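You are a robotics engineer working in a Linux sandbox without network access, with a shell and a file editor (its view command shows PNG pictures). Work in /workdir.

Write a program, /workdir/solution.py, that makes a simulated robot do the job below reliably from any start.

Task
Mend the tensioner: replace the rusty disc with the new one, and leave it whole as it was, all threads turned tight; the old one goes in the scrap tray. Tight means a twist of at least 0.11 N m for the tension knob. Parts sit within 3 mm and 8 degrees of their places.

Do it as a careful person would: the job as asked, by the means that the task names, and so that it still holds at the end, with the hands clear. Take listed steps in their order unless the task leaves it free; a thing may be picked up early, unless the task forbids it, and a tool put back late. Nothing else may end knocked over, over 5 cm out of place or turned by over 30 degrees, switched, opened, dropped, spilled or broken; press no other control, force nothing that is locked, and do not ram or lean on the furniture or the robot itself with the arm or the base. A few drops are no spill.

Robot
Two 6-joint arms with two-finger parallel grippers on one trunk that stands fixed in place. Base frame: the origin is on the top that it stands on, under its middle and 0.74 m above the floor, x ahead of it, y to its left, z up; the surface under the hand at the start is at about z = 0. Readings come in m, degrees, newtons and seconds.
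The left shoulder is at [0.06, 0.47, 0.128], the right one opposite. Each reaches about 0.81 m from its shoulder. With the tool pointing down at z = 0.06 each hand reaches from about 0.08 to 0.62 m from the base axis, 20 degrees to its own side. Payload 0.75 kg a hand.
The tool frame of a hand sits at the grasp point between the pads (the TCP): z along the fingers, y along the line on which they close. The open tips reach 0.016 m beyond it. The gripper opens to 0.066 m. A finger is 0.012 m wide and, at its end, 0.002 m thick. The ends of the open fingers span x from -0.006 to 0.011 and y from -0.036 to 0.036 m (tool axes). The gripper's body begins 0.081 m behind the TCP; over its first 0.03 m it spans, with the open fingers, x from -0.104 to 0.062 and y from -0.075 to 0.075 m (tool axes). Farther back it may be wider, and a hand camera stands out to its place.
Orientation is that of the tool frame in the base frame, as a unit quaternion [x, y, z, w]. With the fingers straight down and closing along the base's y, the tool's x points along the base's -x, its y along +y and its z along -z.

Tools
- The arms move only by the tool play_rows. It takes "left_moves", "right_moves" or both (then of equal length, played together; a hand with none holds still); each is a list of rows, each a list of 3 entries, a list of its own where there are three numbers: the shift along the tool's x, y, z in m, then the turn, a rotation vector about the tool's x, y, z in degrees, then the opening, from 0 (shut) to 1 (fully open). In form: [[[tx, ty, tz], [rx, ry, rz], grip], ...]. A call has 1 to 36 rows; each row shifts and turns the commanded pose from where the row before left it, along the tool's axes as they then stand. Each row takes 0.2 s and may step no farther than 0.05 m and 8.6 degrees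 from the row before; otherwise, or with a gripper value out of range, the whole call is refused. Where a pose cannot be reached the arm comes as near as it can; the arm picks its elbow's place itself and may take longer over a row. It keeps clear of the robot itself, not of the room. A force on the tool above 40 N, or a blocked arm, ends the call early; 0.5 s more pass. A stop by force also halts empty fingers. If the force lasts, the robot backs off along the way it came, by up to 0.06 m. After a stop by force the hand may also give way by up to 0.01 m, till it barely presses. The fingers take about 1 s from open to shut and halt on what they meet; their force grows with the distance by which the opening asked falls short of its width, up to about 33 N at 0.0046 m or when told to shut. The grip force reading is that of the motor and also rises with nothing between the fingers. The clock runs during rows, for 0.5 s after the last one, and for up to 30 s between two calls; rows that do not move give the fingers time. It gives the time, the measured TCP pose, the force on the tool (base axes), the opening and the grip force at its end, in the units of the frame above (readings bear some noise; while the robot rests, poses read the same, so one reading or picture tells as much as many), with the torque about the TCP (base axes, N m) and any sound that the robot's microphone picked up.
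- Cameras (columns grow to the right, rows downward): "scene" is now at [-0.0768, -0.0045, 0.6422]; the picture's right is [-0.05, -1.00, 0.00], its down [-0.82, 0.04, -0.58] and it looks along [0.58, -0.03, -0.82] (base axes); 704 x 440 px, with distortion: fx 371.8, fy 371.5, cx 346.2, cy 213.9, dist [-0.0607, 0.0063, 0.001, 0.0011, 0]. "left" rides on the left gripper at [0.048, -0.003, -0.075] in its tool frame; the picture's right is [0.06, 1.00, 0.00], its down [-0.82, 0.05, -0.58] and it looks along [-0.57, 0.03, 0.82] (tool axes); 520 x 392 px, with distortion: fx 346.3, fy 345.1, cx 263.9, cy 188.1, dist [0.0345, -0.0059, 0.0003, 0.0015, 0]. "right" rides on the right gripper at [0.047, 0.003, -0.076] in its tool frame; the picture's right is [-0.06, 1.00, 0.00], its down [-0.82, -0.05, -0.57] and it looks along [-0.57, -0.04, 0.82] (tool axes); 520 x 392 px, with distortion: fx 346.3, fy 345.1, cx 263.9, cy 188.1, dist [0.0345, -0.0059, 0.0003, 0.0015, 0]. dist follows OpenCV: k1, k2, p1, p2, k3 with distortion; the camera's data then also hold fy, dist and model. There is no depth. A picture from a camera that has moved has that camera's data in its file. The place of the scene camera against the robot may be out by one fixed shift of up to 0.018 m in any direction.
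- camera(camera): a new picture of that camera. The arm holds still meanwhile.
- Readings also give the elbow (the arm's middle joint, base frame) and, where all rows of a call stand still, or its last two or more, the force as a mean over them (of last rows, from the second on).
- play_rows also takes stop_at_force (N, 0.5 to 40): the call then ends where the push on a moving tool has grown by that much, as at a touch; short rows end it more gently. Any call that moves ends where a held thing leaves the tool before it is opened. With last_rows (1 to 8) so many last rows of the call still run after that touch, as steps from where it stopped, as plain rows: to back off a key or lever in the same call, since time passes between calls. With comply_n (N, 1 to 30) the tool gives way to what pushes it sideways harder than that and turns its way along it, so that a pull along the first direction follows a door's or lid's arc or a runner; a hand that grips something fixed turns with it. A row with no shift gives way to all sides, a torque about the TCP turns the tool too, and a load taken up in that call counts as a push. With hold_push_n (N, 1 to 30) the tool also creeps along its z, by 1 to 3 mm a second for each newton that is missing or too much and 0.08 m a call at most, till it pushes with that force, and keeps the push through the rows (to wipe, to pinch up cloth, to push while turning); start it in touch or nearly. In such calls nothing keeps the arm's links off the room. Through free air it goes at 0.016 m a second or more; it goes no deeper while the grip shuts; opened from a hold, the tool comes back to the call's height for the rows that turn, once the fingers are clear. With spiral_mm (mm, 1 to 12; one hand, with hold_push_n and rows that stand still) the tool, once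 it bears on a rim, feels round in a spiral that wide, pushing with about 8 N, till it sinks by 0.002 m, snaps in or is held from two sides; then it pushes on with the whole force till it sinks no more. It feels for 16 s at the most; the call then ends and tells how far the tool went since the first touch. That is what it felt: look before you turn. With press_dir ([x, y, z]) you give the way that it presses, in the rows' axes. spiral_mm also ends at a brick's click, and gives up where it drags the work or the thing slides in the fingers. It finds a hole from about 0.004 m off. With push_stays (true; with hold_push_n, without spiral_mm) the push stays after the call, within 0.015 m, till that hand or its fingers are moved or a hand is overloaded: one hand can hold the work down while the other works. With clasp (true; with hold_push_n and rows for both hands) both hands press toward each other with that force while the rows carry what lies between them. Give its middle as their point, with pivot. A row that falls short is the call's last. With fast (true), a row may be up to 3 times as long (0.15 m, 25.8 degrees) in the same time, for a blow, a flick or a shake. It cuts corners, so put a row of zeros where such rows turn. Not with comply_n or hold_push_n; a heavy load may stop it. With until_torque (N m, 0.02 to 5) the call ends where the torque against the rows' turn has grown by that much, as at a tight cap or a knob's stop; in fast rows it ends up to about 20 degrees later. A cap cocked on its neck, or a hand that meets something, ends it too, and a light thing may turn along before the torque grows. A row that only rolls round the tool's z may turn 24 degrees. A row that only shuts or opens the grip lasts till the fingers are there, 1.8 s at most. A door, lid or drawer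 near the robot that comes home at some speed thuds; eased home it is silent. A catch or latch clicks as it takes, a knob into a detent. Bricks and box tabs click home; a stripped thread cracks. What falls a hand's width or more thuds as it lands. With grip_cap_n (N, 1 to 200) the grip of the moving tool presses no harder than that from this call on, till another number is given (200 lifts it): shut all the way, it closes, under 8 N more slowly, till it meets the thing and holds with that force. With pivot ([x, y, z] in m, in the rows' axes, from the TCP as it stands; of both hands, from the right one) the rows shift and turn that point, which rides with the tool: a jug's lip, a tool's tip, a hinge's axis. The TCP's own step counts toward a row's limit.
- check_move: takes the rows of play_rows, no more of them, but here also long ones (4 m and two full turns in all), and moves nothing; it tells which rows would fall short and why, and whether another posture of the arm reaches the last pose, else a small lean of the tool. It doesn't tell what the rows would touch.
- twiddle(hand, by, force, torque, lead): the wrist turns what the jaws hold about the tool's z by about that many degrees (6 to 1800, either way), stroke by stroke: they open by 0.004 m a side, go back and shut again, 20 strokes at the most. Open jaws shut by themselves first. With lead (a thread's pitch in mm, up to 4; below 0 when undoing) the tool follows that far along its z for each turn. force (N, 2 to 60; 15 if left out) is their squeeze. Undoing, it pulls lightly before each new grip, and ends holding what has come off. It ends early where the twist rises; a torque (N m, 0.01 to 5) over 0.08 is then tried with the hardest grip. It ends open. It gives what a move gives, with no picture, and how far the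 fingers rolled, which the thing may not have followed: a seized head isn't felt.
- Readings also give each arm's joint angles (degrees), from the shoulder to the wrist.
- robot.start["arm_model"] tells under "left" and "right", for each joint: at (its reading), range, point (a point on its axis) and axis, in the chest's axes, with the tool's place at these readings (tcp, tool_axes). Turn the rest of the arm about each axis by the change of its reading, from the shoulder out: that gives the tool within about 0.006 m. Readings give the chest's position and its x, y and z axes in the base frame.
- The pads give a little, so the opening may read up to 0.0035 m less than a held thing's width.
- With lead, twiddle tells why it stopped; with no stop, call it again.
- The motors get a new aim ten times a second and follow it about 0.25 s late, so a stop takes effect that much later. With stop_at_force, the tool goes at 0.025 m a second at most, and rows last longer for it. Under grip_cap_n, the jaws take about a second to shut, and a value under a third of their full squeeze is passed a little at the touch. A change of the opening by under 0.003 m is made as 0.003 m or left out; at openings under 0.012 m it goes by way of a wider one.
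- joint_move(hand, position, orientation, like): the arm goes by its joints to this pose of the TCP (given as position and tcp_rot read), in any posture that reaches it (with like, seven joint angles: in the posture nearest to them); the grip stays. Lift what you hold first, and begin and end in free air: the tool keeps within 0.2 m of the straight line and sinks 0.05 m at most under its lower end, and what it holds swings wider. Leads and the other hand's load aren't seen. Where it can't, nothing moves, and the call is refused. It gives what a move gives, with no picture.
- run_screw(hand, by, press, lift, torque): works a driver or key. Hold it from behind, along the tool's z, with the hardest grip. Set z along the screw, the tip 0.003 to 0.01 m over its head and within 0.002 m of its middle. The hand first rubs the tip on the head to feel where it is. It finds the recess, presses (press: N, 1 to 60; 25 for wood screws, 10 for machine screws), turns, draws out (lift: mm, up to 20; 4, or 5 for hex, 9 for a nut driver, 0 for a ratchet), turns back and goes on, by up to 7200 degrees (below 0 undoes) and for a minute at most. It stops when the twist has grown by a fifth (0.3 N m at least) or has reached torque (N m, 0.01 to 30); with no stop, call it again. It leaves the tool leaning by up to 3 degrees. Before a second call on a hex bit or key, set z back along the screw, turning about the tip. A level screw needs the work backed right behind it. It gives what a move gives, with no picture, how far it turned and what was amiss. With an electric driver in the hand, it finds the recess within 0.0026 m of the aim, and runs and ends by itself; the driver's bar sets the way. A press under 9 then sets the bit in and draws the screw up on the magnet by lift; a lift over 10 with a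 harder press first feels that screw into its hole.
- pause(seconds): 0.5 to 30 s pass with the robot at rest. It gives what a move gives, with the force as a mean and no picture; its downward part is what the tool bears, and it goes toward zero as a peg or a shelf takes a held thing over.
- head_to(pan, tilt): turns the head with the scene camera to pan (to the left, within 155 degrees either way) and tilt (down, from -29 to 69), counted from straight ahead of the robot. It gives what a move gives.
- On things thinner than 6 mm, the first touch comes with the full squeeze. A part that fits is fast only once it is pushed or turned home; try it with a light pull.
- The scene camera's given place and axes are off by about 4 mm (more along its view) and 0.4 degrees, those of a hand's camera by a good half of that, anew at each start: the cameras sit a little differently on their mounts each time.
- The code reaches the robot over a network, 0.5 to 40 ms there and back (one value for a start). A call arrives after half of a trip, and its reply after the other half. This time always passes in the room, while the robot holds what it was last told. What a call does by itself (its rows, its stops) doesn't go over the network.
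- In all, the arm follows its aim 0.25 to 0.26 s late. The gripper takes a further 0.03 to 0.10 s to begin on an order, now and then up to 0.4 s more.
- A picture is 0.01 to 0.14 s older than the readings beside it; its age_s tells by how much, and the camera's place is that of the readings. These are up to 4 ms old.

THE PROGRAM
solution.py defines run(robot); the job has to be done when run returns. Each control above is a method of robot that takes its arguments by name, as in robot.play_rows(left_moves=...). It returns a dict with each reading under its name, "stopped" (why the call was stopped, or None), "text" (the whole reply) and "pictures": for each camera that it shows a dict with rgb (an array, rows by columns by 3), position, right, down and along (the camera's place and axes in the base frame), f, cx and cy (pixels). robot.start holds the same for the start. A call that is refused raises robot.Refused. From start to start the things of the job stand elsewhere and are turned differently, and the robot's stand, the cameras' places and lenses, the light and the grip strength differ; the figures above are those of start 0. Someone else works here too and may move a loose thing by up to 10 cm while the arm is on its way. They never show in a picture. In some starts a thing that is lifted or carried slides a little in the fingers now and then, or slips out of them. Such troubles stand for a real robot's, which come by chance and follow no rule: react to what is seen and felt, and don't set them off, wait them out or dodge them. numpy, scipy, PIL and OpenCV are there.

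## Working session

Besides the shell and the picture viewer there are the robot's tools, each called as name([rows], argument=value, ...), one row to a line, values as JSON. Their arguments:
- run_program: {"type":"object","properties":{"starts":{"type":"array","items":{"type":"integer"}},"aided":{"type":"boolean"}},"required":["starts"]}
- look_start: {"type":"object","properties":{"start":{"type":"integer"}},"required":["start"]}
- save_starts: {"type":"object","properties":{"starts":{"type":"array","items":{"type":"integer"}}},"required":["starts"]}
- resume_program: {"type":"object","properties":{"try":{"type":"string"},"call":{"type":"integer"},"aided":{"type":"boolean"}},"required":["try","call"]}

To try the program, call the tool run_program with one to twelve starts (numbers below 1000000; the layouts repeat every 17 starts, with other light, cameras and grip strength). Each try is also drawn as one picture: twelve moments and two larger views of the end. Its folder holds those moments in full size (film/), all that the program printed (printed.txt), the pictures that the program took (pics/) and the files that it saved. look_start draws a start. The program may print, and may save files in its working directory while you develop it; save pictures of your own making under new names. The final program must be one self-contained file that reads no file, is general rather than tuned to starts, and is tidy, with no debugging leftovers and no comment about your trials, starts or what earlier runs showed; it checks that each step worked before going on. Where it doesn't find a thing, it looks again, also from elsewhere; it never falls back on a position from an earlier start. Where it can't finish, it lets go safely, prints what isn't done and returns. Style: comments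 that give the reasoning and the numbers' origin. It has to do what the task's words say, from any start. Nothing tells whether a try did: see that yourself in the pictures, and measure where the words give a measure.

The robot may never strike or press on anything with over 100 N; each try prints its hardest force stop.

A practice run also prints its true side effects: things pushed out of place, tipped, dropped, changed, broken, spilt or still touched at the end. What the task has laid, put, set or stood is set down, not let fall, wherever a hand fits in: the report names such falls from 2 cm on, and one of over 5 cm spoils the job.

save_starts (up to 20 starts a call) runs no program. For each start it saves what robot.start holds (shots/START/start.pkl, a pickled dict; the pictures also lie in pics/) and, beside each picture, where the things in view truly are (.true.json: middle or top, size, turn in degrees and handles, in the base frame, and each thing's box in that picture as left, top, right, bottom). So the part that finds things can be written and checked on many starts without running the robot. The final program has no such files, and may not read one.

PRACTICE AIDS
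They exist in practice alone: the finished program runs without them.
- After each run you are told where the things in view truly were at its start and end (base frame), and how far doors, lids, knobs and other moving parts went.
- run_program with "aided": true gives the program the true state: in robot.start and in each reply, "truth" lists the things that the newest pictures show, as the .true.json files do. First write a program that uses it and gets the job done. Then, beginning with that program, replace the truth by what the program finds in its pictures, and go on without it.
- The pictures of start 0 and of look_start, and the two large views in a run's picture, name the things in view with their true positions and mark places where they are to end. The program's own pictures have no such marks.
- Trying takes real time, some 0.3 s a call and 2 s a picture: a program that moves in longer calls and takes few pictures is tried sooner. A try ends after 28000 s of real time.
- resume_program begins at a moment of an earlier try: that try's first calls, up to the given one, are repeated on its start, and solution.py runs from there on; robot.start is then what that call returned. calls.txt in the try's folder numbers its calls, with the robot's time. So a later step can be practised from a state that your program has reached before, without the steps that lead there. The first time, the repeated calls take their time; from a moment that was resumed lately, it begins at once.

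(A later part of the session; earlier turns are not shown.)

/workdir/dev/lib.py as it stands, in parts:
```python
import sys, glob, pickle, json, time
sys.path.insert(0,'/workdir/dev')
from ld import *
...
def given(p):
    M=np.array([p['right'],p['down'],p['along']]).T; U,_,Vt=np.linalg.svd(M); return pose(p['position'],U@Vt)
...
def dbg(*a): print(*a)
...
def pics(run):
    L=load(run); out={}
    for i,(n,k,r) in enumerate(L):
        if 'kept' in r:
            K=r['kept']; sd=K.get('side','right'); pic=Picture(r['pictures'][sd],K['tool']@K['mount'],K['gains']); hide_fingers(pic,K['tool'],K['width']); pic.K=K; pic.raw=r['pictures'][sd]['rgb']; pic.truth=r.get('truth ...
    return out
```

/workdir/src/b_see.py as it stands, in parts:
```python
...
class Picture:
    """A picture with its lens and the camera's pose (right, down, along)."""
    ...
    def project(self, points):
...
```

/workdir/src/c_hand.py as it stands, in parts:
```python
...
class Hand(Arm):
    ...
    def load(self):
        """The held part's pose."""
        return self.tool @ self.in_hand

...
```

run_program(starts=[300,301,302,303,304,305,306,307,308,309,310,311], aided=true)

```text
start 300: the program ran to its end; ended at 648 s after 417 calls; force stops 0; side effects: none; picture: runs/019_start300/film.png
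truly, at the start (base frame, m): tensioner deck middle [0.215, -0.04, 0.051], turned -90.0 degrees; disc middle [0.215, 0.05, 0.053], turned -90.0 degrees; disc middle [0.215, 0.05, 0.057], turned -90.0 degrees; spring cup middle [0.215, 0.05, 0.062], turned -90.0 degrees; disc middle [0.215, -0.01, 0.053], turned -90.0 degrees; disc middle [0.215, -0.01, 0.057], turned -90.0 degrees; spring cup middle [0.215, -0.01, 0.062], turned -90.0 degrees; disc middle [0.215, -0.07, 0.053], turned -90.0 degrees; new disc middle [0.161, -0.261, 0.021], turned 90.0 degrees; spring cup middle [0.215, -0.07, 0.062], turned -90.0 degrees; disc middle [0.215, -0.13, 0.053], turned -90.0 degrees; disc middle [0.215, -0.13, 0.057], turned -90.0 degrees; spring cup middle [0.215, -0.13, 0.062], turned -90.0 degrees; tension knob middle [0.215, 0.05, 0.09], turned -90.0 degrees; tension knob middle [0.215, -0.01, 0.09], turned -90.0 degrees; tension knob middle [0.215, -0.07, 0.09], turned -90.0 degrees
truly, at the end (base frame, m): tensioner deck middle [0.215, -0.041, 0.051], turned -90.0 degrees; disc middle [0.215, 0.049, 0.053], turned -90.0 degrees; disc middle [0.215, 0.049, 0.057], turned -90.0 degrees; spring cup middle [0.215, 0.049, 0.062], turned -90.0 degrees; disc middle [0.215, -0.011, 0.053], turned -90.0 degrees; disc middle [0.215, -0.011, 0.057], turned -90.0 degrees; spring cup middle [0.215, -0.011, 0.062], turned -90.0 degrees; disc middle [0.216, -0.071, 0.053], turned -87.0 degrees; new disc middle [0.216, -0.071, 0.057], turned 96.0 degrees; spring cup middle [0.216, -0.071, 0.063], turned -89.0 degrees; tension spring middle [0.216, -0.071, 0.071], turned -89.0 degrees; disc middle [0.216, -0.131, 0.053], turned -90.0 degrees; disc middle [0.216, -0.131, 0.057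], turned -90.0 degrees; spring cup middle [0.216, -0.131, 0.062], turned -90.0 degrees; tension knob middle [0.215, 0.049, 0.09], turned -90.0 degrees; tension knob middle [0.215, -0.011, 0.09], turned -90.0 degrees
Hitch: the rusty disc slipped.
Hitch: the new disc slipped.
Hitch: the new disc slipped.
Hitch: the spring cup is not where it was.
Hitch: the knob slipped.
Hitch: the knob slipped.
Hitch: the knob is not on the post.
Hitch: the knob is not on the post.
Hitch: the knob is not on the post.
Hitch: the knob is not on the post.
Not done: put the knob back and tighten it.
calls 418 real 1373

start 301: the program ran to its end; ended at 704 s after 440 calls; force stops 0; side effects: tension rusty was dropped, not set down; picture: runs/019_start301/film.png
truly, at the start (base frame, m): tensioner deck middle [0.315, -0.04, 0.051], turned -90.0 degrees; disc middle [0.315, 0.05, 0.053], turned -90.0 degrees; disc middle [0.315, 0.05, 0.057], turned -90.0 degrees; spring cup middle [0.315, 0.05, 0.062], turned -90.0 degrees; tension spring middle [0.315, 0.05, 0.071], turned -90.0 degrees; disc middle [0.315, -0.01, 0.053], turned -90.0 degrees; disc middle [0.315, -0.01, 0.057], turned -90.0 degrees; spring cup middle [0.315, -0.01, 0.062], turned -90.0 degrees; tension spring middle [0.315, -0.01, 0.071], turned -90.0 degrees; disc middle [0.315, -0.07, 0.053], turned -90.0 degrees; new disc middle [0.221, -0.257, 0.021], turned 84.0 degrees; spring cup middle [0.315, -0.07, 0.062], turned -90.0 degrees; tension spring middle [0.315, -0.07, 0.071], turned -90.0 degrees; disc middle [0.315, -0.13, 0.053], turned -90.0 degrees; disc middle [0.315, -0.13, 0.057], turned -90.0 degrees; spring cup middle [0.315, -0.13, 0.062], turned -90.0 degrees
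truly, at the end (base frame, m): tensioner deck middle [0.315, -0.039, 0.051], turned -90.0 degrees; disc middle [0.315, 0.051, 0.053], turned -90.0 degrees; disc middle [0.315, 0.051, 0.057], turned -90.0 degrees; spring cup middle [0.315, 0.051, 0.062], turned -90.0 degrees; disc middle [0.315, -0.009, 0.053], turned -90.0 degrees; disc middle [0.315, -0.009, 0.057], turned -90.0 degrees; spring cup middle [0.315, -0.009, 0.062], turned -90.0 degrees; tension spring middle [0.315, -0.009, 0.071], turned -90.0 degrees; disc middle [0.316, -0.069, 0.053], turned -94.0 degrees; new disc middle [0.315, -0.069, 0.057], turned -143.0 degrees; spring cup middle [0.315, -0.069, 0.062], turned -90.0 degrees; disc middle [0.316, -0.129, 0.053], turned -90.0 degrees; disc middle [0.316, -0.129, 0.057], turned -90.0 degrees; spring cup middle [0.316, -0.129, 0.062], turned -90.0 degrees; tension spring middle [0.316, -0.129, 0.071], turned -90.0 degrees; tension knob middle [0.315, 0.051, 0.09], turned -90.0 degrees
Hitch: the rusty disc slipped.
solution.py:256: RuntimeWarning: invalid value encountered in sqrt
  normal = normal * np.sign(normal[others] @ signs) * np.sqrt(1 - sine ** 2) - unit(sight) * sine
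Hitch: the rusty disc is not between the jaws.
Hitch: the rusty disc is not between the jaws.
Hitch: the rusty disc is not between the jaws.
Hitch: the rusty disc is not between the jaws.
Hitch: the rusty disc is not on the post.
Hitch: the new disc slipped.
Not done: put the rusty disc in the tray.
calls 441 real 1773

start 302: the program ran to its end; ended at 576 s after 352 calls; force stops 0; side effects: none; picture: runs/019_start302/film.png
truly, at the start (base frame, m): tensioner deck middle [0.315, -0.09, 0.06], turned -90.0 degrees; disc middle [0.315, -0.001, 0.069], turned -90.0 degrees; disc middle [0.315, -0.001, 0.073], turned -90.0 degrees; spring cup middle [0.315, -0.001, 0.078], turned -90.0 degrees; disc middle [0.315, -0.06, 0.064], turned -90.0 degrees; disc middle [0.315, -0.061, 0.068], turned -90.0 degrees; spring cup middle [0.315, -0.061, 0.073], turned -90.0 degrees; tension spring middle [0.315, -0.062, 0.082], turned -90.0 degrees; disc middle [0.315, -0.12, 0.059], turned -90.0 degrees; new disc middle [0.269, -0.343, 0.021], turned 89.0 degrees; spring cup middle [0.315, -0.12, 0.069], turned -90.0 degrees; disc middle [0.315, -0.181, 0.055], turned -90.0 degrees; disc middle [0.315, -0.181, 0.059], turned -90.0 degrees; spring cup middle [0.315, -0.181, 0.064], turned -90.0 degrees; tension knob middle [0.315, -0.004, 0.106], turned -90.0 degrees; tension knob middle [0.315, -0.063, 0.101], turned -90.0 degrees
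truly, at the end (base frame, m): tensioner deck middle [0.319, -0.089, 0.06], turned -92.0 degrees; disc middle [0.322, 0.001, 0.069], turned -92.0 degrees; disc middle [0.322, 0.001, 0.073], turned -92.0 degrees; spring cup middle [0.322, 0.0, 0.078], turned -92.0 degrees; disc middle [0.32, -0.059, 0.068], turned -92.0 degrees; spring cup middle [0.32, -0.06, 0.073], turned -92.0 degrees; disc middle [0.319, -0.118, 0.059], turned -90.0 degrees; new disc middle [0.318, -0.119, 0.063], turned 86.0 degrees; spring cup middle [0.318, -0.119, 0.069], turned -92.0 degrees; disc middle [0.317, -0.179, 0.055], turned -92.0 degrees; disc middle [0.317, -0.179, 0.059], turned -92.0 degrees; spring cup middle [0.317, -0.18, 0.064], turned -92.0 degrees; tension spring middle [0.317, -0.18, 0.072], turned -92.0 degrees; tension knob middle [0.322, -0.002, 0.106], turned -92.0 degrees; tension knob middle [0.32, -0.062, 0.101], turned -92.0 degrees; tension knob middle [0.318, -0.122, 0.097], turned -154.0 degrees
Hitch: the knob slipped.
Hitch: the knob slipped.
Hitch: the rusty disc slipped.
Done.
calls 353 real 1512

start 303: the program ran to its end; ended at 594 s after 359 calls; force stops 0; side effects: tension rusty was dropped, not set down; picture: runs/019_start303/film.png
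truly, at the start (base frame, m): tensioner deck middle [0.215, -0.04, 0.051], turned -90.0 degrees; disc middle [0.215, 0.05, 0.053], turned -90.0 degrees; disc middle [0.215, 0.05, 0.057], turned -90.0 degrees; spring cup middle [0.215, 0.05, 0.062], turned -90.0 degrees; disc middle [0.215, -0.01, 0.053], turned -90.0 degrees; disc middle [0.215, -0.01, 0.057], turned -90.0 degrees; spring cup middle [0.215, -0.01, 0.062], turned -90.0 degrees; disc middle [0.215, -0.07, 0.053], turned -90.0 degrees; new disc middle [0.185, -0.24, 0.021], turned 90.0 degrees; spring cup middle [0.215, -0.07, 0.062], turned -90.0 degrees; disc middle [0.215, -0.13, 0.053], turned -90.0 degrees; disc middle [0.215, -0.13, 0.057], turned -90.0 degrees; spring cup middle [0.215, -0.13, 0.062], turned -90.0 degrees; tension knob middle [0.215, 0.05, 0.09], turned -90.0 degrees; tension knob middle [0.215, -0.01, 0.09], turned -90.0 degrees; tension knob middle [0.215, -0.07, 0.09], turned -90.0 degrees
truly, at the end (base frame, m): tensioner deck middle [0.215, -0.04, 0.051], turned -90.0 degrees; disc middle [0.215, 0.05, 0.053], turned -90.0 degrees; disc middle [0.215, 0.05, 0.057], turned -90.0 degrees; spring cup middle [0.215, 0.05, 0.062], turned -90.0 degrees; disc middle [0.215, -0.01, 0.053], turned -90.0 degrees; disc middle [0.215, -0.01, 0.057], turned -90.0 degrees; spring cup middle [0.215, -0.01, 0.062], turned -90.0 degrees; disc middle [0.215, -0.07, 0.053], turned -90.0 degrees; new disc middle [0.144, -0.074, 0.011], turned 175.0 degrees; spring cup middle [0.257, -0.205, 0.015], turned -104.0 degrees; tension spring middle [0.257, -0.204, 0.023], turned -103.0 degrees; disc middle [0.215, -0.13, 0.053], turned -90.0 degrees; disc middle [0.215, -0.13, 0.057], turned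 -90.0 degrees; spring cup middle [0.215, -0.13, 0.062], turned -90.0 degrees; tension spring middle [0.215, -0.13, 0.071], turned -90.0 degrees; tension knob middle [0.215, 0.05, 0.09], turned -90.0 degrees
Hitch: the knob slipped.
Hitch: the spring cup slipped.
Hitch: the rusty disc slipped.
Hitch: the rusty disc is not where it was.
Hitch: the rusty disc is not where it was.
Hitch: the rusty disc is not on the post.
Hitch: the rusty disc is not on the post.
Hitch: the rusty disc is not on the post.
Hitch: the new disc slipped.
Hitch: the new disc cannot be got at.
Hitch: the new disc cannot be got at.
Hitch: the new disc cannot be got at.
Hitch: the new disc cannot be got at.
Hitch: the new disc cannot be got at.
Not done: put the rusty disc in the tray; put the new disc on; put the cup and spring back; put the knob back and tighten it.
calls 360 real 1204

start 304: the program ran to its end; ended at 337 s after 200 calls; force stops 0; side effects: none; picture: runs/019_start304/film.png
truly, at the start (base frame, m): tensioner deck middle [0.265, -0.09, 0.051], turned -90.0 degrees; disc middle [0.265, 0.0, 0.053], turned -90.0 degrees; disc middle [0.265, 0.0, 0.057], turned -90.0 degrees; spring cup middle [0.265, 0.0, 0.062], turned -90.0 degrees; tension spring middle [0.265, 0.0, 0.071], turned -90.0 degrees; disc middle [0.265, -0.06, 0.053], turned -90.0 degrees; disc middle [0.265, -0.06, 0.057], turned -90.0 degrees; spring cup middle [0.265, -0.06, 0.062], turned -90.0 degrees; disc middle [0.265, -0.12, 0.053], turned -90.0 degrees; new disc middle [0.227, -0.234, 0.021], turned 91.0 degrees; spring cup middle [0.265, -0.12, 0.062], turned -90.0 degrees; disc middle [0.265, -0.18, 0.053], turned -90.0 degrees; disc middle [0.265, -0.18, 0.057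], turned -90.0 degrees; spring cup middle [0.265, -0.18, 0.062], turned -90.0 degrees; tension knob middle [0.265, 0.0, 0.09], turned -90.0 degrees; tension knob middle [0.265, -0.06, 0.09], turned -90.0 degrees
truly, at the end (base frame, m): tensioner deck middle [0.265, -0.09, 0.051], turned -90.0 degrees; disc middle [0.265, 0.0, 0.053], turned -90.0 degrees; disc middle [0.265, 0.0, 0.057], turned -90.0 degrees; spring cup middle [0.265, 0.0, 0.062], turned -90.0 degrees; disc middle [0.265, -0.06, 0.053], turned -90.0 degrees; disc middle [0.265, -0.06, 0.057], turned -90.0 degrees; spring cup middle [0.265, -0.06, 0.062], turned -90.0 degrees; disc middle [0.265, -0.12, 0.053], turned -89.0 degrees; new disc middle [0.227, -0.234, 0.021], turned 91.0 degrees; spring cup middle [0.235, -0.127, 0.045], turned -84.0 degrees; tension spring middle [0.235, -0.127, 0.053], turned -84.0 degrees; disc middle [0.265, -0.18, 0.053], turned -90.0 degrees; disc middle [0.265, -0.18, 0.057], turned -90.0 degrees; spring cup middle [0.265, -0.18, 0.062], turned -90.0 degrees; tension spring middle [0.265, -0.18, 0.071], turned -90.0 degrees; tension knob middle [0.265, 0.0, 0.09], turned -90.0 degrees
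Hitch: the spring cup slipped.
Hitch: the spring cup is not where it was.
Hitch: the spring cup is not where it was.
Hitch: the spring cup is not where it was.
Hitch: the spring cup is not in sight or not in reach.
Hitch: the spring cup is not where it was.
Not done: take the cup and spring off; put the rusty disc in the tray; put the new disc on; put the cup and spring back; put the knob back and tighten it.
calls 201 real 771

start 305: the program ran to its end; ended at 713 s after 449 calls; force stops 0; side effects: none; picture: runs/019_start305/film.png
truly, at the start (base frame, m): tensioner deck middle [0.315, -0.09, 0.051], turned -90.0 degrees; disc middle [0.315, 0.0, 0.053], turned -90.0 degrees; disc middle [0.315, 0.0, 0.057], turned -90.0 degrees; spring cup middle [0.315, 0.0, 0.062], turned -90.0 degrees; disc middle [0.315, -0.06, 0.053], turned -90.0 degrees; disc middle [0.315, -0.06, 0.057], turned -90.0 degrees; spring cup middle [0.315, -0.06, 0.062], turned -90.0 degrees; tension spring middle [0.315, -0.06, 0.071], turned -90.0 degrees; disc middle [0.315, -0.12, 0.053], turned -90.0 degrees; new disc middle [0.281, -0.281, 0.021], turned 94.0 degrees; spring cup middle [0.315, -0.12, 0.062], turned -90.0 degrees; disc middle [0.315, -0.18, 0.053], turned -90.0 degrees; disc middle [0.315, -0.18, 0.057], turned -90.0 degrees; spring cup middle [0.315, -0.18, 0.062], turned -90.0 degrees; tension knob middle [0.315, 0.0, 0.09], turned -90.0 degrees; tension knob middle [0.315, -0.06, 0.09], turned -90.0 degrees
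truly, at the end (base frame, m): tensioner deck middle [0.316, -0.089, 0.051], turned -90.0 degrees; disc middle [0.316, 0.001, 0.053], turned -90.0 degrees; disc middle [0.316, 0.001, 0.057], turned -90.0 degrees; spring cup middle [0.316, 0.001, 0.062], turned -90.0 degrees; disc middle [0.316, -0.059, 0.053], turned -90.0 degrees; disc middle [0.316, -0.059, 0.057], turned -90.0 degrees; spring cup middle [0.316, -0.059, 0.062], turned -90.0 degrees; disc middle [0.316, -0.119, 0.053], turned -90.0 degrees; new disc middle [0.315, -0.119, 0.057], turned 106.0 degrees; spring cup middle [0.316, -0.119, 0.062], turned 86.0 degrees; disc middle [0.316, -0.179, 0.053], turned -90.0 degrees; disc middle [0.316, -0.179, 0.057], turned -90.0 degrees; spring cup middle [0.316, -0.179, 0.062], turned -90.0 degrees; tension spring middle [0.316, -0.179, 0.071], turned -90.0 degrees; tension knob middle [0.316, 0.001, 0.09], turned -90.0 degrees; tension knob middle [0.316, -0.059, 0.09], turned -90.0 degrees
Hitch: the knob slipped.
Hitch: the spring cup slipped.
Hitch: the rusty disc slipped.
Hitch: the rusty disc slipped.
Hitch: the new disc slipped.
Done.
calls 450 real 1740

start 306: the program ran to its end; ended at 298 s after 171 calls; force stops 0; side effects: none; picture: runs/019_start306/film.png
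truly, at the start (base frame, m): tensioner deck middle [0.315, -0.04, 0.051], turned -90.0 degrees; disc middle [0.315, 0.05, 0.053], turned -90.0 degrees; disc middle [0.315, 0.05, 0.057], turned -90.0 degrees; spring cup middle [0.315, 0.05, 0.062], turned -90.0 degrees; tension spring middle [0.315, 0.05, 0.071], turned -90.0 degrees; disc middle [0.315, -0.01, 0.053], turned -90.0 degrees; disc middle [0.315, -0.01, 0.057], turned -90.0 degrees; spring cup middle [0.315, -0.01, 0.062], turned -90.0 degrees; tension spring middle [0.315, -0.01, 0.071], turned -90.0 degrees; disc middle [0.315, -0.07, 0.053], turned -90.0 degrees; new disc middle [0.256, -0.211, 0.021], turned 89.0 degrees; spring cup middle [0.315, -0.07, 0.062], turned -90.0 degrees; tension spring middle [0.315, -0.07, 0.071], turned -90.0 degrees; disc middle [0.315, -0.13, 0.053], turned -90.0 degrees; disc middle [0.315, -0.13, 0.057], turned -90.0 degrees; spring cup middle [0.315, -0.13, 0.062], turned -90.0 degrees
truly, at the end (base frame, m): tensioner deck middle [0.313, -0.042, 0.051], turned -91.0 degrees; disc middle [0.315, 0.048, 0.053], turned -91.0 degrees; disc middle [0.315, 0.048, 0.057], turned -91.0 degrees; spring cup middle [0.315, 0.048, 0.062], turned -91.0 degrees; disc middle [0.314, -0.012, 0.053], turned -91.0 degrees; disc middle [0.314, -0.012, 0.057], turned -91.0 degrees; spring cup middle [0.314, -0.012, 0.062], turned -91.0 degrees; tension spring middle [0.314, -0.012, 0.071], turned -91.0 degrees; disc middle [0.313, -0.071, 0.053], turned -91.0 degrees; new disc middle [0.256, -0.211, 0.021], turned 89.0 degrees; spring cup middle [0.317, -0.112, 0.049], turned -18.0 degrees; tension spring middle [0.326, -0.096, 0.046], turned -42.0 degrees; disc middle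 [0.312, -0.132, 0.053], turned -91.0 degrees; disc middle [0.312, -0.132, 0.057], turned -91.0 degrees; spring cup middle [0.312, -0.132, 0.062], turned -91.0 degrees; tension spring middle [0.312, -0.132, 0.071], turned -91.0 degrees
Hitch: the spring cup slipped.
Hitch: the spring cup is not in sight or not in reach.
Hitch: the spring cup is not in sight or not in reach.
Hitch: the spring cup is not in sight or not in reach.
Hitch: the tensioner is not where it was.
Hitch: the spring cup is not where it was.
Not done: take the cup and spring off; put the rusty disc in the tray; put the new disc on; put the cup and spring back; put the knob back and tighten it.
calls 172 real 768

start 307: the program ran to its end; ended at 483 s after 296 calls; force stops 0; side effects: none; picture: runs/019_start307/film.png
truly, at the start (base frame, m): tensioner deck middle [0.265, -0.09, 0.051], turned -90.0 degrees; disc middle [0.265, 0.0, 0.053], turned -90.0 degrees; disc middle [0.265, 0.0, 0.057], turned -90.0 degrees; spring cup middle [0.265, 0.0, 0.062], turned -90.0 degrees; disc middle [0.265, -0.06, 0.057], turned -90.0 degrees; spring cup middle [0.265, -0.06, 0.062], turned -90.0 degrees; disc middle [0.265, -0.12, 0.053], turned -90.0 degrees; new disc middle [0.227, -0.264, 0.021], turned 93.0 degrees; spring cup middle [0.265, -0.12, 0.062], turned -90.0 degrees; disc middle [0.265, -0.18, 0.053], turned -90.0 degrees; disc middle [0.265, -0.18, 0.057], turned -90.0 degrees; spring cup middle [0.265, -0.18, 0.062], turned -90.0 degrees; tension knob middle [0.265, 0.0, 0.09], turned -90.0 degrees; tension knob middle [0.265, -0.06, 0.09], turned -90.0 degrees; tension knob middle [0.265, -0.12, 0.09], turned -90.0 degrees; tension knob middle [0.265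, -0.18, 0.09], turned -90.0 degrees
truly, at the end (base frame, m): tensioner deck middle [0.265, -0.09, 0.051], turned -90.0 degrees; disc middle [0.265, 0.0, 0.057], turned -90.0 degrees; spring cup middle [0.265, 0.0, 0.062], turned -90.0 degrees; disc middle [0.265, -0.06, 0.053], turned -90.0 degrees; disc middle [0.265, -0.06, 0.057], turned -90.0 degrees; spring cup middle [0.265, -0.06, 0.062], turned -90.0 degrees; disc middle [0.265, -0.12, 0.053], turned -90.0 degrees; new disc middle [0.265, -0.12, 0.057], turned 62.0 degrees; spring cup middle [0.199, -0.139, 0.015], turned -90.0 degrees; tension spring middle [0.199, -0.138, 0.023], turned -89.0 degrees; disc middle [0.265, -0.18, 0.053], turned -90.0 degrees; disc middle [0.265, -0.18, 0.057], turned -90.0 degrees; spring cup middle [0.265, -0.18, 0.062], turned -90.0 degrees; tension knob middle [0.265, 0.0, 0.09], turned -90.0 degrees; tension knob middle [0.265, -0.06, 0.09], turned -90.0 degrees; tension knob middle [0.355, -0.168, 0.018], turned -63.0 degrees
Hitch: the rusty disc slipped.
Hitch: the new disc slipped.
Hitch: the new disc is not where it was.
Hitch: the new disc is not in sight or not in reach.
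Hitch: the new disc is not in sight or not in reach.
Hitch: the new disc is not in sight or not in reach.
Hitch: the new disc is not in sight or not in reach.
Not done: put the new disc on; put the cup and spring back; put the knob back and tighten it.
calls 297 real 1067

start 308: the program ran to its end; ended at 571 s after 342 calls; force stops 0; side effects: none; picture: runs/019_start308/film.png
truly, at the start (base frame, m): tensioner deck middle [0.265, -0.09, 0.051], turned -90.0 degrees; disc middle [0.265, 0.0, 0.053], turned -90.0 degrees; disc middle [0.265, 0.0, 0.057], turned -90.0 degrees; spring cup middle [0.265, 0.0, 0.062], turned -90.0 degrees; disc middle [0.265, -0.06, 0.053], turned -90.0 degrees; disc middle [0.265, -0.06, 0.057], turned -90.0 degrees; spring cup middle [0.265, -0.06, 0.062], turned -90.0 degrees; disc middle [0.265, -0.12, 0.053], turned -90.0 degrees; new disc middle [0.217, -0.256, 0.021], turned 89.0 degrees; spring cup middle [0.265, -0.12, 0.062], turned -90.0 degrees; disc middle [0.265, -0.18, 0.053], turned -90.0 degrees; disc middle [0.265, -0.18, 0.057], turned -90.0 degrees; spring cup middle [0.265, -0.18, 0.062], turned -90.0 degrees; tension knob middle [0.265, 0.0, 0.09], turned -90.0 degrees; tension knob middle [0.265, -0.06, 0.09], turned -90.0 degrees; tension knob middle [0.265, -0.12, 0.09], turned -90.0 degrees
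truly, at the end (base frame, m): tensioner deck middle [0.264, -0.092, 0.051], turned -90.0 degrees; disc middle [0.265, -0.002, 0.053], turned -91.0 degrees; disc middle [0.265, -0.002, 0.057], turned -90.0 degrees; spring cup middle [0.265, -0.002, 0.062], turned -91.0 degrees; disc middle [0.264, -0.062, 0.053], turned -90.0 degrees; disc middle [0.264, -0.062, 0.057], turned -91.0 degrees; spring cup middle [0.264, -0.062, 0.062], turned -90.0 degrees; disc middle [0.264, -0.122, 0.053], turned -79.0 degrees; new disc middle [0.203, -0.18, 0.011], turned 137.0 degrees; spring cup middle [0.352, -0.171, 0.015], turned -3.0 degrees; tension spring middle [0.352, -0.171, 0.023], turned -3.0 degrees; disc middle [0.263, -0.182, 0.053], turned -90.0 degrees; disc middle [0.263, -0.182, 0.057], turned -91.0 degrees; spring cup middle [0.263, -0.182, 0.062], turned -90.0 degrees; tension spring middle [0.263, -0.182, 0.071], turned -90.0 degrees; tension knob middle [0.265, -0.002, 0.09], turned -90.0 degrees
Hitch: the rusty disc slipped.
Hitch: the new disc slipped.
Hitch: the new disc is not between the jaws.
Hitch: the new disc is not between the jaws.
Hitch: the new disc is not between the jaws.
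Hitch: the new disc is not between the jaws.
Hitch: the new disc is not between the jaws.
Not done: put the new disc on; put the cup and spring back; put the knob back and tighten it.
calls 343 real 1218

start 309: the program ran to its end; ended at 736 s after 475 calls; force stops 0; side effects: none; picture: runs/019_start309/film.png
truly, at the start (base frame, m): tensioner deck middle [0.315, -0.04, 0.051], turned -90.0 degrees; disc middle [0.315, 0.05, 0.053], turned -90.0 degrees; disc middle [0.315, 0.05, 0.057], turned -90.0 degrees; spring cup middle [0.315, 0.05, 0.062], turned -90.0 degrees; tension spring middle [0.315, 0.05, 0.071], turned -90.0 degrees; disc middle [0.315, -0.01, 0.053], turned -90.0 degrees; disc middle [0.315, -0.01, 0.057], turned -90.0 degrees; spring cup middle [0.315, -0.01, 0.062], turned -90.0 degrees; tension spring middle [0.315, -0.01, 0.071], turned -90.0 degrees; disc middle [0.315, -0.07, 0.053], turned -90.0 degrees; new disc middle [0.257, -0.28, 0.021], turned 90.0 degrees; spring cup middle [0.315, -0.07, 0.062], turned -90.0 degrees; tension spring middle [0.315, -0.07, 0.071], turned -90.0 degrees; disc middle [0.315, -0.13, 0.053], turned -90.0 degrees; disc middle [0.315, -0.13, 0.057], turned -90.0 degrees; spring cup middle [0.315, -0.13, 0.062], turned -90.0 degrees
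truly, at the end (base frame, m): tensioner deck middle [0.315, -0.039, 0.051], turned -90.0 degrees; disc middle [0.315, 0.051, 0.053], turned -90.0 degrees; disc middle [0.315, 0.051, 0.057], turned -90.0 degrees; spring cup middle [0.315, 0.051, 0.062], turned -90.0 degrees; disc middle [0.315, -0.009, 0.057], turned -90.0 degrees; spring cup middle [0.315, -0.009, 0.062], turned -90.0 degrees; new disc middle [0.315, -0.069, 0.057], turned 91.0 degrees; spring cup middle [0.316, -0.069, 0.062], turned 102.0 degrees; disc middle [0.315, -0.129, 0.057], turned -90.0 degrees; spring cup middle [0.315, -0.129, 0.062], turned -90.0 degrees; tension knob middle [0.315, 0.051, 0.09], turned -90.0 degrees; tension knob middle [0.315, -0.009, 0.09], turned -90.0 degrees; tension knob middle [0.315, -0.069, 0.09], turned 177.0 degrees; tension knob middle [0.315, -0.129, 0.09], turned -90.0 degrees; rusty disc middle [0.287, 0.146, 0.015], turned 16.0 degrees; scrap tray top [0.289, 0.14, 0.013], turned -90.0 degrees
Hitch: the spring cup slipped.
Hitch: the right arm did not get through.
Hitch: the right arm did not get through.
Hitch: the right arm did not get through.
Hitch: the rusty disc slipped.
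Hitch: the rusty disc slipped.
Hitch: the right hand does not come to its place.
Done.
calls 476 real 1814

start 310: the program ran to its end; ended at 248 s after 158 calls; force stops 0; side effects: none; picture: runs/019_start310/film.png
truly, at the start (base frame, m): tensioner deck middle [0.215, -0.04, 0.051], turned -90.0 degrees; disc middle [0.215, 0.05, 0.053], turned -90.0 degrees; disc middle [0.215, 0.05, 0.057], turned -90.0 degrees; spring cup middle [0.215, 0.05, 0.062], turned -90.0 degrees; disc middle [0.215, -0.01, 0.053], turned -90.0 degrees; disc middle [0.215, -0.01, 0.057], turned -90.0 degrees; spring cup middle [0.215, -0.01, 0.062], turned -90.0 degrees; disc middle [0.215, -0.07, 0.053], turned -90.0 degrees; new disc middle [0.176, -0.23, 0.021], turned 90.0 degrees; spring cup middle [0.215, -0.07, 0.062], turned -90.0 degrees; disc middle [0.215, -0.13, 0.053], turned -90.0 degrees; disc middle [0.215, -0.13, 0.057], turned -90.0 degrees; spring cup middle [0.215, -0.13, 0.062], turned -90.0 degrees; tension knob middle [0.215, 0.05, 0.09], turned -90.0 degrees; tension knob middle [0.215, -0.01, 0.09], turned -90.0 degrees; tension knob middle [0.215, -0.07, 0.09], turned -90.0 degrees
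truly, at the end (base frame, m): tensioner deck middle [0.215, -0.04, 0.051], turned -90.0 degrees; disc middle [0.215, 0.05, 0.053], turned -90.0 degrees; disc middle [0.215, 0.05, 0.057], turned -90.0 degrees; spring cup middle [0.215, 0.05, 0.062], turned -90.0 degrees; disc middle [0.215, -0.01, 0.057], turned -90.0 degrees; spring cup middle [0.215, -0.01, 0.062], turned -90.0 degrees; disc middle [0.215, -0.07, 0.053], turned -90.0 degrees; new disc middle [0.177, -0.23, 0.021], turned 90.0 degrees; spring cup middle [0.215, -0.07, 0.063], turned -90.0 degrees; tension spring middle [0.215, -0.07, 0.071], turned -90.0 degrees; disc middle [0.215, -0.13, 0.053], turned -90.0 degrees; disc middle [0.215, -0.13, 0.057], turned -90.0 degrees; spring cup middle [0.215, -0.13, 0.062], turned -90.0 degrees; tension knob middle [0.215, 0.05, 0.09], turned -90.0 degrees; tension knob middle [0.215, -0.01, 0.09], turned -90.0 degrees; tension knob middle [0.207, -0.036, 0.048], turned -131.0 degrees
Hitch: the knob slipped.
Hitch: the knob slipped.
Hitch: the knob is not on the post.
Hitch: the knob is not on the post.
Hitch: the knob cannot be got at.
Hitch: the knob is not on the post.
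Not done: take the knob off; take the cup and spring off; put the rusty disc in the tray; put the new disc on; put the cup and spring back; put the knob back and tighten it.
calls 159 real 668

start 311: the program ran to its end; ended at 554 s after 330 calls; force stops 0; side effects: none; picture: runs/019_start311/film.png
truly, at the start (base frame, m): tensioner deck middle [0.216, -0.039, 0.061], turned -93.0 degrees; disc middle [0.22, 0.051, 0.07], turned -93.0 degrees; disc middle [0.22, 0.051, 0.074], turned -93.0 degrees; spring cup middle [0.22, 0.05, 0.08], turned -93.0 degrees; disc middle [0.218, -0.009, 0.066], turned -93.0 degrees; disc middle [0.218, -0.01, 0.07], turned -93.0 degrees; spring cup middle [0.218, -0.01, 0.075], turned -93.0 degrees; disc middle [0.215, -0.068, 0.061], turned -92.0 degrees; new disc middle [0.156, -0.253, 0.021], turned 88.0 degrees; spring cup middle [0.215, -0.069, 0.07], turned -92.0 degrees; disc middle [0.212, -0.128, 0.056], turned -94.0 degrees; disc middle [0.212, -0.129, 0.06], turned -94.0 degrees; spring cup middle [0.212, -0.129, 0.065], turned -94.0 degrees; tension knob middle [0.222, 0.048, 0.108], turned -93.0 degrees; tension knob middle [0.219, -0.012, 0.103], turned -93.0 degrees; tension knob middle [0.217, -0.072, 0.098], turned -93.0 degrees
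truly, at the end (base frame, m): tensioner deck middle [0.215, -0.04, 0.061], turned -92.0 degrees; disc middle [0.218, 0.05, 0.071], turned -92.0 degrees; disc middle [0.218, 0.05, 0.075], turned -92.0 degrees; spring cup middle [0.219, 0.049, 0.08], turned -92.0 degrees; disc middle [0.216, -0.01, 0.066], turned -93.0 degrees; disc middle [0.217, -0.011, 0.07], turned -93.0 degrees; spring cup middle [0.217, -0.011, 0.075], turned -93.0 degrees; disc middle [0.214, -0.069, 0.061], turned -91.0 degrees; new disc middle [0.215, -0.07, 0.065], turned 89.0 degrees; spring cup middle [0.215, -0.07, 0.07], turned -71.0 degrees; tension spring middle [0.215, -0.071, 0.079], turned -87.0 degrees; disc middle [0.212, -0.129, 0.056], turned -94.0 degrees; disc middle [0.212, -0.13, 0.06], turned -94.0 degrees; spring cup middle [0.212, -0.13, 0.065], turned -94.0 degrees; tension knob middle [0.22, 0.047, 0.108], turned -92.0 degrees; tension knob middle [0.218, -0.013, 0.103], turned -92.0 degrees
Hitch: the rusty disc slipped.
Hitch: the rusty disc is not in sight or not in reach.
Hitch: the knob slipped.
Hitch: the knob cannot be got at.
Hitch: the knob cannot be got at.
Hitch: the knob cannot be got at.
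Hitch: the knob cannot be got at.
Hitch: the knob cannot be got at.
Not done: put the knob back and tighten it.
calls 331 real 1362
```

```bash
cd /workdir/runs; for s in 300 301 303 304; do echo "== $s"; grep -v "       move" 019_start$s/dbg.txt | grep -E "DROP|HITCH|spot|fetch|seen|knob height|  grip .*w 0.00|touch.*xx" | awk '/DROP/{p=14} p>0{print; p--}' | cut -c1-120; done
```

```text
== 300
94 DROP rusty disc right at [0.227, -0.07, 0.115] post [0.219, -0.073]
94 HITCH the rusty disc slipped
127   seen rusty disc 9.1149 [ 0.6   0.44 -4.34] 48 1.0
134   fetch rusty disc left [0.3112, 0.012, 0.0091] 88.2414 0.0 0.0064
136   seen rusty disc 9.2739 [ 0.58 -0.47  0.16] 47 0.98
138   seen rusty disc 9.4875 [-0.1   0.01  0.21] 48 1.0
140   seen rusty disc 9.2479 [ 0.1  -0.05 -0.24] 47 0.98
159   fetch new disc right [0.164, -0.264, 0.019] 0.2414 0.0 0.0318
161   seen new disc 19.1335 [1.77 0.1  0.13] 43 0.9
163   seen new disc 18.9343 [-0.19  0.31 -0.2 ] 48 1.0
165   seen new disc 19.2866 [-0.28  0.04  0.35] 47 0.98
171 DROP new disc right at [0.166, -0.262, 0.099] post [0.219, -0.074]
171 HITCH the new disc slipped
183       spot [ 0.16 -0.26  0.02] 0.99999905
183       spot [ 0.32 -0.11  0.02] 0.46951044
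185   seen new disc 19.7112 [3.23 0.2  0.71] 45 0.94
185   fetch new disc right [0.1652, -0.2638, 0.0197] -0.1492 0.0 0.0305
187   seen new disc 19.558 [-0.24  0.26 -0.15] 46 0.96
189   seen new disc 19.3594 [-0.06  0.23 -0.2 ] 48 1.0
191   seen new disc 19.2131 [-0.22  0.24 -0.15] 48 1.0
199 DROP new disc right at [0.223, -0.075, 0.11] post [0.219, -0.074]
199 HITCH the new disc slipped
212       spot [ 0.16 -0.26  0.02] 0.6589141
212       spot [ 0.32 -0.11  0.02] 0.46951044
214   seen new disc 18.964 [ 2.65 -7.85 -0.04] 6 0.12
252   fetch spring cup right [0.2184, -0.2012, 0.009] 88.1968 0.0 0.0106
254   seen spring cup 8.9641 [ 0.03 -0.14 -0.  ] 28 0.58
256   seen spring cup 8.9465 [-0.39 -0.19 -0.02] 14 0.29
256 HITCH the spring cup is not where it was
268       spot [ 0.22 -0.2   0.03] 0.94166577
268       spot [ 0.29 -0.1   0.03] 0.5423724
270   seen spring cup 8.9313 [ 2.66 -1.3  -0.07] 24 0.5
270   fetch spring cup right [0.2187, -0.2013, 0.0089] 87.8541 0.0 0.0106
272   seen spring cup 8.9164 [-0.11 -0.19 -0.01] 23 0.48
320 DROP knob right at [0.276, -0.089, 0.115] post [0.219, -0.073]
320 HITCH the knob slipped
331       spot [ 0.31 -0.06  0.02] 0.7959176
333   seen knob 9.1013 [-5.17  2.82  0.1 ] 32 0.67
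333   fetch knob right [0.3008, -0.0572, 0.0091] -88.1329 0.0 0.0076
336   seen knob 9.2522 [-0.78 -1.56  0.15] 29 0.6
338   seen knob 9.5356 [-0.01 -0.65  0.28] 23 0.48
340   seen knob 9.3072 [ 0.28 -0.42 -0.23] 30 0.62
347 DROP knob right at [0.221, -0.072, 0.114] post [0.22, -0.073]
347 HITCH the knob slipped
359       spot [ 0.36 -0.02  0.02] 0.7857135
363       spot [ 0.35 -0.02  0.02] 0.999999
365   knob height 76.0 0
365 HITCH the knob is not on the post
376       spot [ 0.35 -0.02  0.02] 0.82652974
380       spot [ 0.35 -0.02  0.02] 0.999999
382   knob height 76.0 0
382 HITCH the knob is not on the post
393       spot [ 0.35 -0.02  0.02] 0.8010196
397       spot [ 0.35 -0.02  0.02] 0.999999
399   knob height 76.0 0
399 HITCH the knob is not on the post
== 301
99 DROP rusty disc right at [0.269, -0.034, 0.113] post [0.313, -0.067]
99 HITCH the rusty disc slipped
110       spot [ 0.28 -0.04  0.04] 0.8449604
112   seen rusty disc 38.3436 [-2.89  1.23 -0.66] 16 1.0
117   fetch rusty disc left [0.2771, -0.0388, 0.0383] 0.1672 10.0 0.0068
119   seen rusty disc 36.8013 [ 3.09 -0.5  -1.54] 48 1.0
121   seen rusty disc 36.7198 [-0.17 -0.28 -0.08] 48 1.0
123   seen rusty disc 36.6742 [-0.26  0.01 -0.05] 48 1.0
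127 HITCH the rusty disc is not between the jaws
140       spot [ 0.28 -0.05  0.04] 0.8837201
142   seen rusty disc 38.0465 [-2.41  1.03 -0.95] 18 1.0
143   fetch rusty disc left [0.2776, -0.049, 0.038] 0.1921 20.0 0.008
145   seen rusty disc 37.1213 [ 3.1  -0.04 -0.93] 42 1.0
147   seen rusty disc 37.3075 [-0.7  -0.16  0.19] 48 1.0
245 DROP new disc right at [0.308, -0.063, 0.093] post [0.313, -0.068]
245 HITCH the new disc slipped
257       spot [ 0.22 -0.07  0.02] 0.9788723
257       spot [ 0.22 -0.25  0.02] 0.6511622
257       spot [ 0.25 -0.19  0.02] 0.46511585
259   seen new disc 11.5323 [ 1.13 -2.26 -7.47] 46 0.96
259   fetch new disc right [0.2251, -0.0703, 0.0115] -87.7076 0.0 0.0082
262   seen new disc 9.3077 [ 0.19 -0.1  -2.22] 43 0.9
264   seen new disc 9.0904 [ 0.24 -0.17 -0.22] 34 0.71
266   seen new disc 8.9385 [ 0.39 -0.29 -0.15] 31 0.65
308   fetch spring cup right [0.2424, -0.1896, 0.0087] -60.308 0.0 0.0103
310   seen spring cup 8.5024 [-0.47 -0.11 -0.19] 33 0.69
312   seen spring cup 8.3527 [ 0.6  -0.54 -0.15] 31 0.65
314   seen spring cup 8.2761 [ 0.33 -0.02 -0.08] 24 0.5
== 303
58 DROP knob right at [0.307, -0.091, 0.026] post [0.209, -0.064]
58 HITCH the knob slipped
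71       spot [ 0.3  -0.09  0.02] 0.862244
73   seen knob 9.0422 [5.44 1.5  0.04] 39 0.81
73   fetch knob right [0.3094, -0.0865, 0.009] 87.7744 0.0 0.0146
75   seen knob 9.2578 [-0.29 -0.46  0.22] 36 0.75
77   seen knob 9.5255 [ 0.12 -0.19  0.27] 26 0.54
79   seen knob 9.8323 [-0.24 -0.7   0.31] 17 0.35
95   seen knob 9.7779 [ 0.5   0.94 -0.01] 30 0.62
104 DROP spring cup right at [0.213, -0.193, 0.118] post [0.209, -0.064]
104 HITCH the spring cup slipped
116       spot [ 0.21 -0.17  0.03] 0.8942298
116       spot [ 0.28 -0.12  0.03] 0.5593215
116       spot [0.19 0.1  0.03] 0.49830377
118   seen spring cup 9.0239 [4.77 1.11 0.02] 15 0.38
118   fetch spring cup right [0.2148, -0.1729, 0.009] -88.2315 10.0 0.0051
121   seen spring cup 9.0639 [ 1.11 -1.4   0.04] 22 0.46
123   seen spring cup 9.4312 [ 0.65 -0.54  0.37] 38 0.79
125   seen spring cup 9.823 [ 0.02 -0.05  0.39] 38 0.79
139   seen spring cup 9.8793 [-0.49  0.64 -0.02] 40 0.83
139   fetch spring cup right [0.2512, -0.1965, 0.0099] 87.7685 0.0 0.0115
141   seen spring cup 10.0403 [-3.29 -0.75  0.16] 26 0.54
143   seen spring cup 9.9317 [-0.96  0.09 -0.11] 23 0.48
171 DROP rusty disc right at [0.238, -0.042, 0.116] post [0.209, -0.064]
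171 HITCH the rusty disc slipped
182       spot [ 0.21 -0.04  0.04] 0.68269145
184   seen rusty disc 38.1482 [ 4.38  6.59 -0.85] 21 0.88
189   fetch rusty disc left [0.2184, -0.0314, 0.0381] -60.2585 20.0 0.0011
191   seen rusty disc 38.1074 [ 1.61  1.29 -0.04] 6 0.2
191 HITCH the rusty disc is not where it was
203       spot [ 0.22 -0.03  0.04] 0.70885956
205   seen rusty disc 38.3417 [ 2.26 -3.97 -0.66] 33 0.69
206   fetch rusty disc left [0.2183, -0.032, 0.0383] -60.2172 20.0 0.0008
208   seen rusty disc 38.4756 [1.15 1.92 0.13] 12 0.29
208 HITCH the rusty disc is not where it was
220       spot [ 0.22 -0.03  0.04] 0.8518508
222   seen rusty disc 39.0138 [2.07 1.83 0.01] 11 0.61
287 DROP new disc right at [0.216, -0.063, 0.098] post [0.209, -0.064]
287 HITCH the new disc slipped
299       spot [ 0.13 -0.07  0.02] 0.99999905
299       spot [ 0.17 -0.23  0.02] 0.69767374
299       spot [ 0.29 -0.13  0.02] 0.6727499
301   seen new disc 13.7825 [ 4.89 -0.48 -5.22] 47 0.98
301 HITCH the new disc cannot be got at
313       spot [ 0.13 -0.07  0.02] 0.99999905
313       spot [ 0.29 -0.13  0.02] 0.7094971
313       spot [ 0.17 -0.23  0.02] 0.6589141
315   seen new disc 14.2742 [ 5.12  1.29 -4.73] 48 1.0
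315 HITCH the new disc cannot be got at
327       spot [ 0.13 -0.07  0.02] 0.99999905
327       spot [ 0.29 -0.12  0.02] 0.72104234
== 304
73 DROP spring cup right at [0.201, -0.131, 0.107] post [0.266, -0.117]
73 HITCH the spring cup slipped
85       spot [ 0.35 -0.11  0.03] 0.5833328
87   seen spring cup 9.0358 [ 9.37 -3.29  0.04] 13 0.27
89       spot [ 0.36 -0.27  0.03] 0.74999815
89       spot [ 0.3  -0.32  0.03] 0.66838473
89       spot [ 0.35 -0.12  0.03] 0.6212578
91   seen spring cup 8.9893 [-7.52 -8.94 -0.01] 5 0.1
93   seen spring cup 9.0 [0. 0. 0.] 0 0.0
95       spot [ 0.36 -0.17  0.03] 0.58064425
95       spot [ 0.35 -0.11  0.03] 0.5517001
97   seen spring cup 9.031 [ 7.78 -2.39  0.03] 17 0.35
97   fetch spring cup right [0.3578, -0.1104, 0.009] -0.1484 10.0 0.0014
99   seen spring cup 9.05 [-1.35  2.24  0.02] 11 0.23
```

```bash
cd /workdir/runs; for s in 306 307 308 309 310 311; do echo "== $s"; grep -v "       move" 019_start$s/dbg.txt | grep -E "DROP|HITCH|spot|fetch|seen|knob height|!!.*reach" | awk '/DROP/{p=9} p>0{print; p--}' | cut -c1-120; done; grep -h DROP 019_start30[25]/dbg.txt; cd ..; cat > /tmp/t4.py <<'EOF'
import sys; sys.path.insert(0,'/workdir/dev')
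from lib import *
import re
ims=[]
for s in range(300,312):
    L=load(f'019_start{s}')
    for l in open(f'/workdir/runs/019_start{s}/dbg.txt'):
        if ' DROP ' in l:
            i=int(l.split()[0]); post=eval(l[l.index('post')+5:])
            j=next(j for j in range(i,len(L)) if L[j][0]=='camera' and L[j][1]['camera']=='scene')
            d=L[j][2]['pictures']['scene']; p=Picture(d,given(d),1); c=p.project(np.array([post[0],post[1]+0.0,0.03])).astype(int)
            im=(255*(d['rgb']/255)**0.75).astype('u1')[c[1]-50:c[1]+56,c[0]-80:c[0]+80]; im=cv2.resize(im,(240,159),interpolation=cv2.INTER_CUBIC); cv2.putText(im,f"{s} {i} {l.split()[2]}",(2,12),0,0.45,(255,255,0),1); ims.append(im)
while len(ims)%6: ims.append(ims[0]*0)
cv2.imwrite('/tmp/a.png',np.vstack([np.hstack(ims[i:i+6]) for i in range(0,len(ims),6)])[...,::-1])
EOF
python /tmp/t4.py
```

```text
== 306
80 DROP spring cup right at [0.317, -0.15, 0.116] post [0.313, -0.074]
80 HITCH the spring cup slipped
91       spot [ 0.23 -0.1   0.03] 0.55459124
93   seen spring cup 9.0542 [13.81 -4.6   0.05] 10 0.21
95       spot [ 0.38 -0.3   0.03] 0.66838473
95       spot [ 0.4  -0.3   0.03] 0.47370923
97   seen spring cup 9.0 [0. 0. 0.] 0 0.0
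99   seen spring cup 9.0 [0. 0. 0.] 0 0.0
101 HITCH the spring cup is not in sight or not in reach
== 307
81 DROP spring cup right at [0.203, -0.141, 0.012] post [0.265, -0.121]
84   seen spring cup 7.9449 [-0.02  0.5   0.02] 28 0.58
91 DROP rusty disc right at [0.269, -0.121, 0.11] post [0.266, -0.121]
91 HITCH the rusty disc slipped
125   seen rusty disc 10.5557 [ 1.02 -0.5  -1.58] 48 1.0
131   fetch rusty disc left [0.2012, -0.0013, 0.0106] -0.4021 0.0 0.0077
133   seen rusty disc 9.7735 [ 0.46  1.09 -0.78] 48 1.0
135   seen rusty disc 9.2769 [ 0.18 -0.37 -0.5 ] 48 1.0
137   seen rusty disc 9.4782 [ 0.08 -0.25  0.2 ] 48 1.0
153   fetch new disc right [0.226, -0.266, 0.019] 29.5979 0.0 0.0149
155   seen new disc 19.0034 [0.26 0.61 0.  ] 46 0.96
168 DROP new disc right at [0.268, -0.122, 0.096] post [0.266, -0.121]
168 HITCH the new disc slipped
180       spot [ 0.22 -0.27  0.02] 0.7131776
180       spot [ 0.21 -0.14  0.02] 0.59567875
182   seen new disc 19.0 [ 0. -0. -0.] 0 0.0
184   seen new disc 18.9986 [ 0.95  7.86 -0.  ] 7 0.15
186       spot [ 0.36 -0.35  0.02] 0.7306311
188   seen new disc 19.0 [0. 0. 0.] 0 0.0
190       spot [ 0.37 -0.18  0.02] 0.4961353
== 308
110 DROP rusty disc right at [0.207, -0.001, 0.015] post [0.267, -0.123]
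110 HITCH the rusty disc slipped
122       spot [0.2  0.   0.01] 0.93023163
124   seen rusty disc 8.6349 [-0.61  0.76 -0.37] 48 1.0
130   fetch rusty disc left [0.2034, 0.0008, 0.0086] -0.3838 0.0 0.0058
132   seen rusty disc 9.4756 [-0.33 -1.81  0.84] 48 1.0
134   seen rusty disc 9.3668 [-0.05 -0.33 -0.11] 48 1.0
136   seen rusty disc 9.5842 [-0.25  0.38  0.22] 48 1.0
152   fetch new disc right [0.22, -0.258, 0.019] 29.6162 0.0 0.0124
168 DROP new disc right at [0.27, -0.125, 0.096] post [0.267, -0.123]
168 HITCH the new disc slipped
180       spot [ 0.2  -0.18  0.02] 0.99999905
180       spot [ 0.22 -0.26  0.02] 0.68216985
180       spot [ 0.37 -0.11  0.02] 0.47303152
182   seen new disc 13.8397 [ 6.07 -4.31 -5.16] 19 0.4
184   seen new disc 18.9635 [ 1.15  5.2  -0.04] 7 0.15
186       spot [ 0.36 -0.36  0.02] 0.7199997
186       spot [ 0.35 -0.12  0.02] 0.57558084
== 309
73 DROP spring cup right at [0.316, -0.076, 0.113] post [0.314, -0.068]
73 HITCH the spring cup slipped
84       spot [ 0.23 -0.1   0.03] 0.5379245
84       spot [0.33 0.09 0.03] 0.47592473
86   seen spring cup 9.0525 [12.4  -6.47  0.05] 12 0.25
87 !! play_rows 143.7 ["right hand out of reach, approached as far as the arm can: row 3 (row 3: the arm would meet the 
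87 HITCH the right arm did not get through
88 !! play_rows 144.4 ["right hand out of reach, approached as far as the arm can: row 1 (row 1: the arm would meet the 
88 HITCH the right arm did not get through
145 DROP rusty disc right at [0.3, -0.064, 0.115] post [0.314, -0.068]
145 HITCH the rusty disc slipped
170 DROP rusty disc right at [0.32, -0.067, 0.101] post [0.314, -0.068]
170 HITCH the rusty disc slipped
205   seen rusty disc 10.0826 [-0.21  0.21 -0.96] 48 1.0
212   fetch rusty disc left [0.2146, -0.0099, 0.0101] 87.6395 0.0 0.0107
214   seen rusty disc 10.1351 [2.36 2.03 0.05] 48 1.0
216   seen rusty disc 9.6382 [ 0.32 -0.74 -0.5 ] 48 1.0
218   seen rusty disc 9.4301 [-0.13 -0.77 -0.21] 48 1.0
234   fetch new disc right [0.252, -0.278, 0.019] -0.3605 0.0 0.0332
236   seen new disc 20.1023 [ 3.13 -0.37  1.1 ] 46 0.96
== 310
61 DROP knob right at [0.211, -0.064, 0.112] post [0.21, -0.064]
61 HITCH the knob slipped
79   knob height 78.9873 35
91 DROP knob right at [0.217, -0.065, 0.112] post [0.21, -0.064]
91 HITCH the knob slipped
103       spot [ 0.2  -0.03  0.05] 0.99999887
109   knob height 76.0 0
109 HITCH the knob is not on the post
120       spot [ 0.2  -0.03  0.05] 0.99999887
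126   knob height 76.0 0
126 HITCH the knob is not on the post
137       spot [ 0.2  -0.03  0.05] 0.9999989
== 311
263 DROP knob right at [0.221, -0.079, 0.107] post [0.217, -0.069]
263 HITCH the knob slipped
275       spot [ 0.24 -0.1   0.06] 0.8701553
277   seen knob 47.8986 [-5.76  3.65 -0.08] 38 0.79
277 HITCH the knob cannot be got at
288       spot [ 0.24 -0.1   0.06] 0.96808267
290   seen knob 47.5387 [-5.54  3.41 -0.17] 39 0.81
290 HITCH the knob cannot be got at
301       spot [ 0.25 -0.1   0.06] 0.6807466
67 DROP knob right at [0.414, -0.181, 0.044] post [0.316, -0.122]
94 DROP knob right at [0.413, -0.182, 0.114] post [0.316, -0.124]
157 DROP rusty disc right at [0.214, -0.029, 0.054] post [0.316, -0.123]
56 DROP knob right at [0.308, -0.115, 0.113] post [0.31, -0.114]
99 DROP spring cup right at [0.403, -0.166, 0.044] post [0.311, -0.114]
144 DROP rusty disc right at [0.314, -0.114, 0.061] post [0.311, -0.114]
199 DROP rusty disc left at [0.237, 0.041, 0.053] post [0.31, -0.114]
258 DROP new disc right at [0.311, -0.115, 0.095] post [0.31, -0.114]
```

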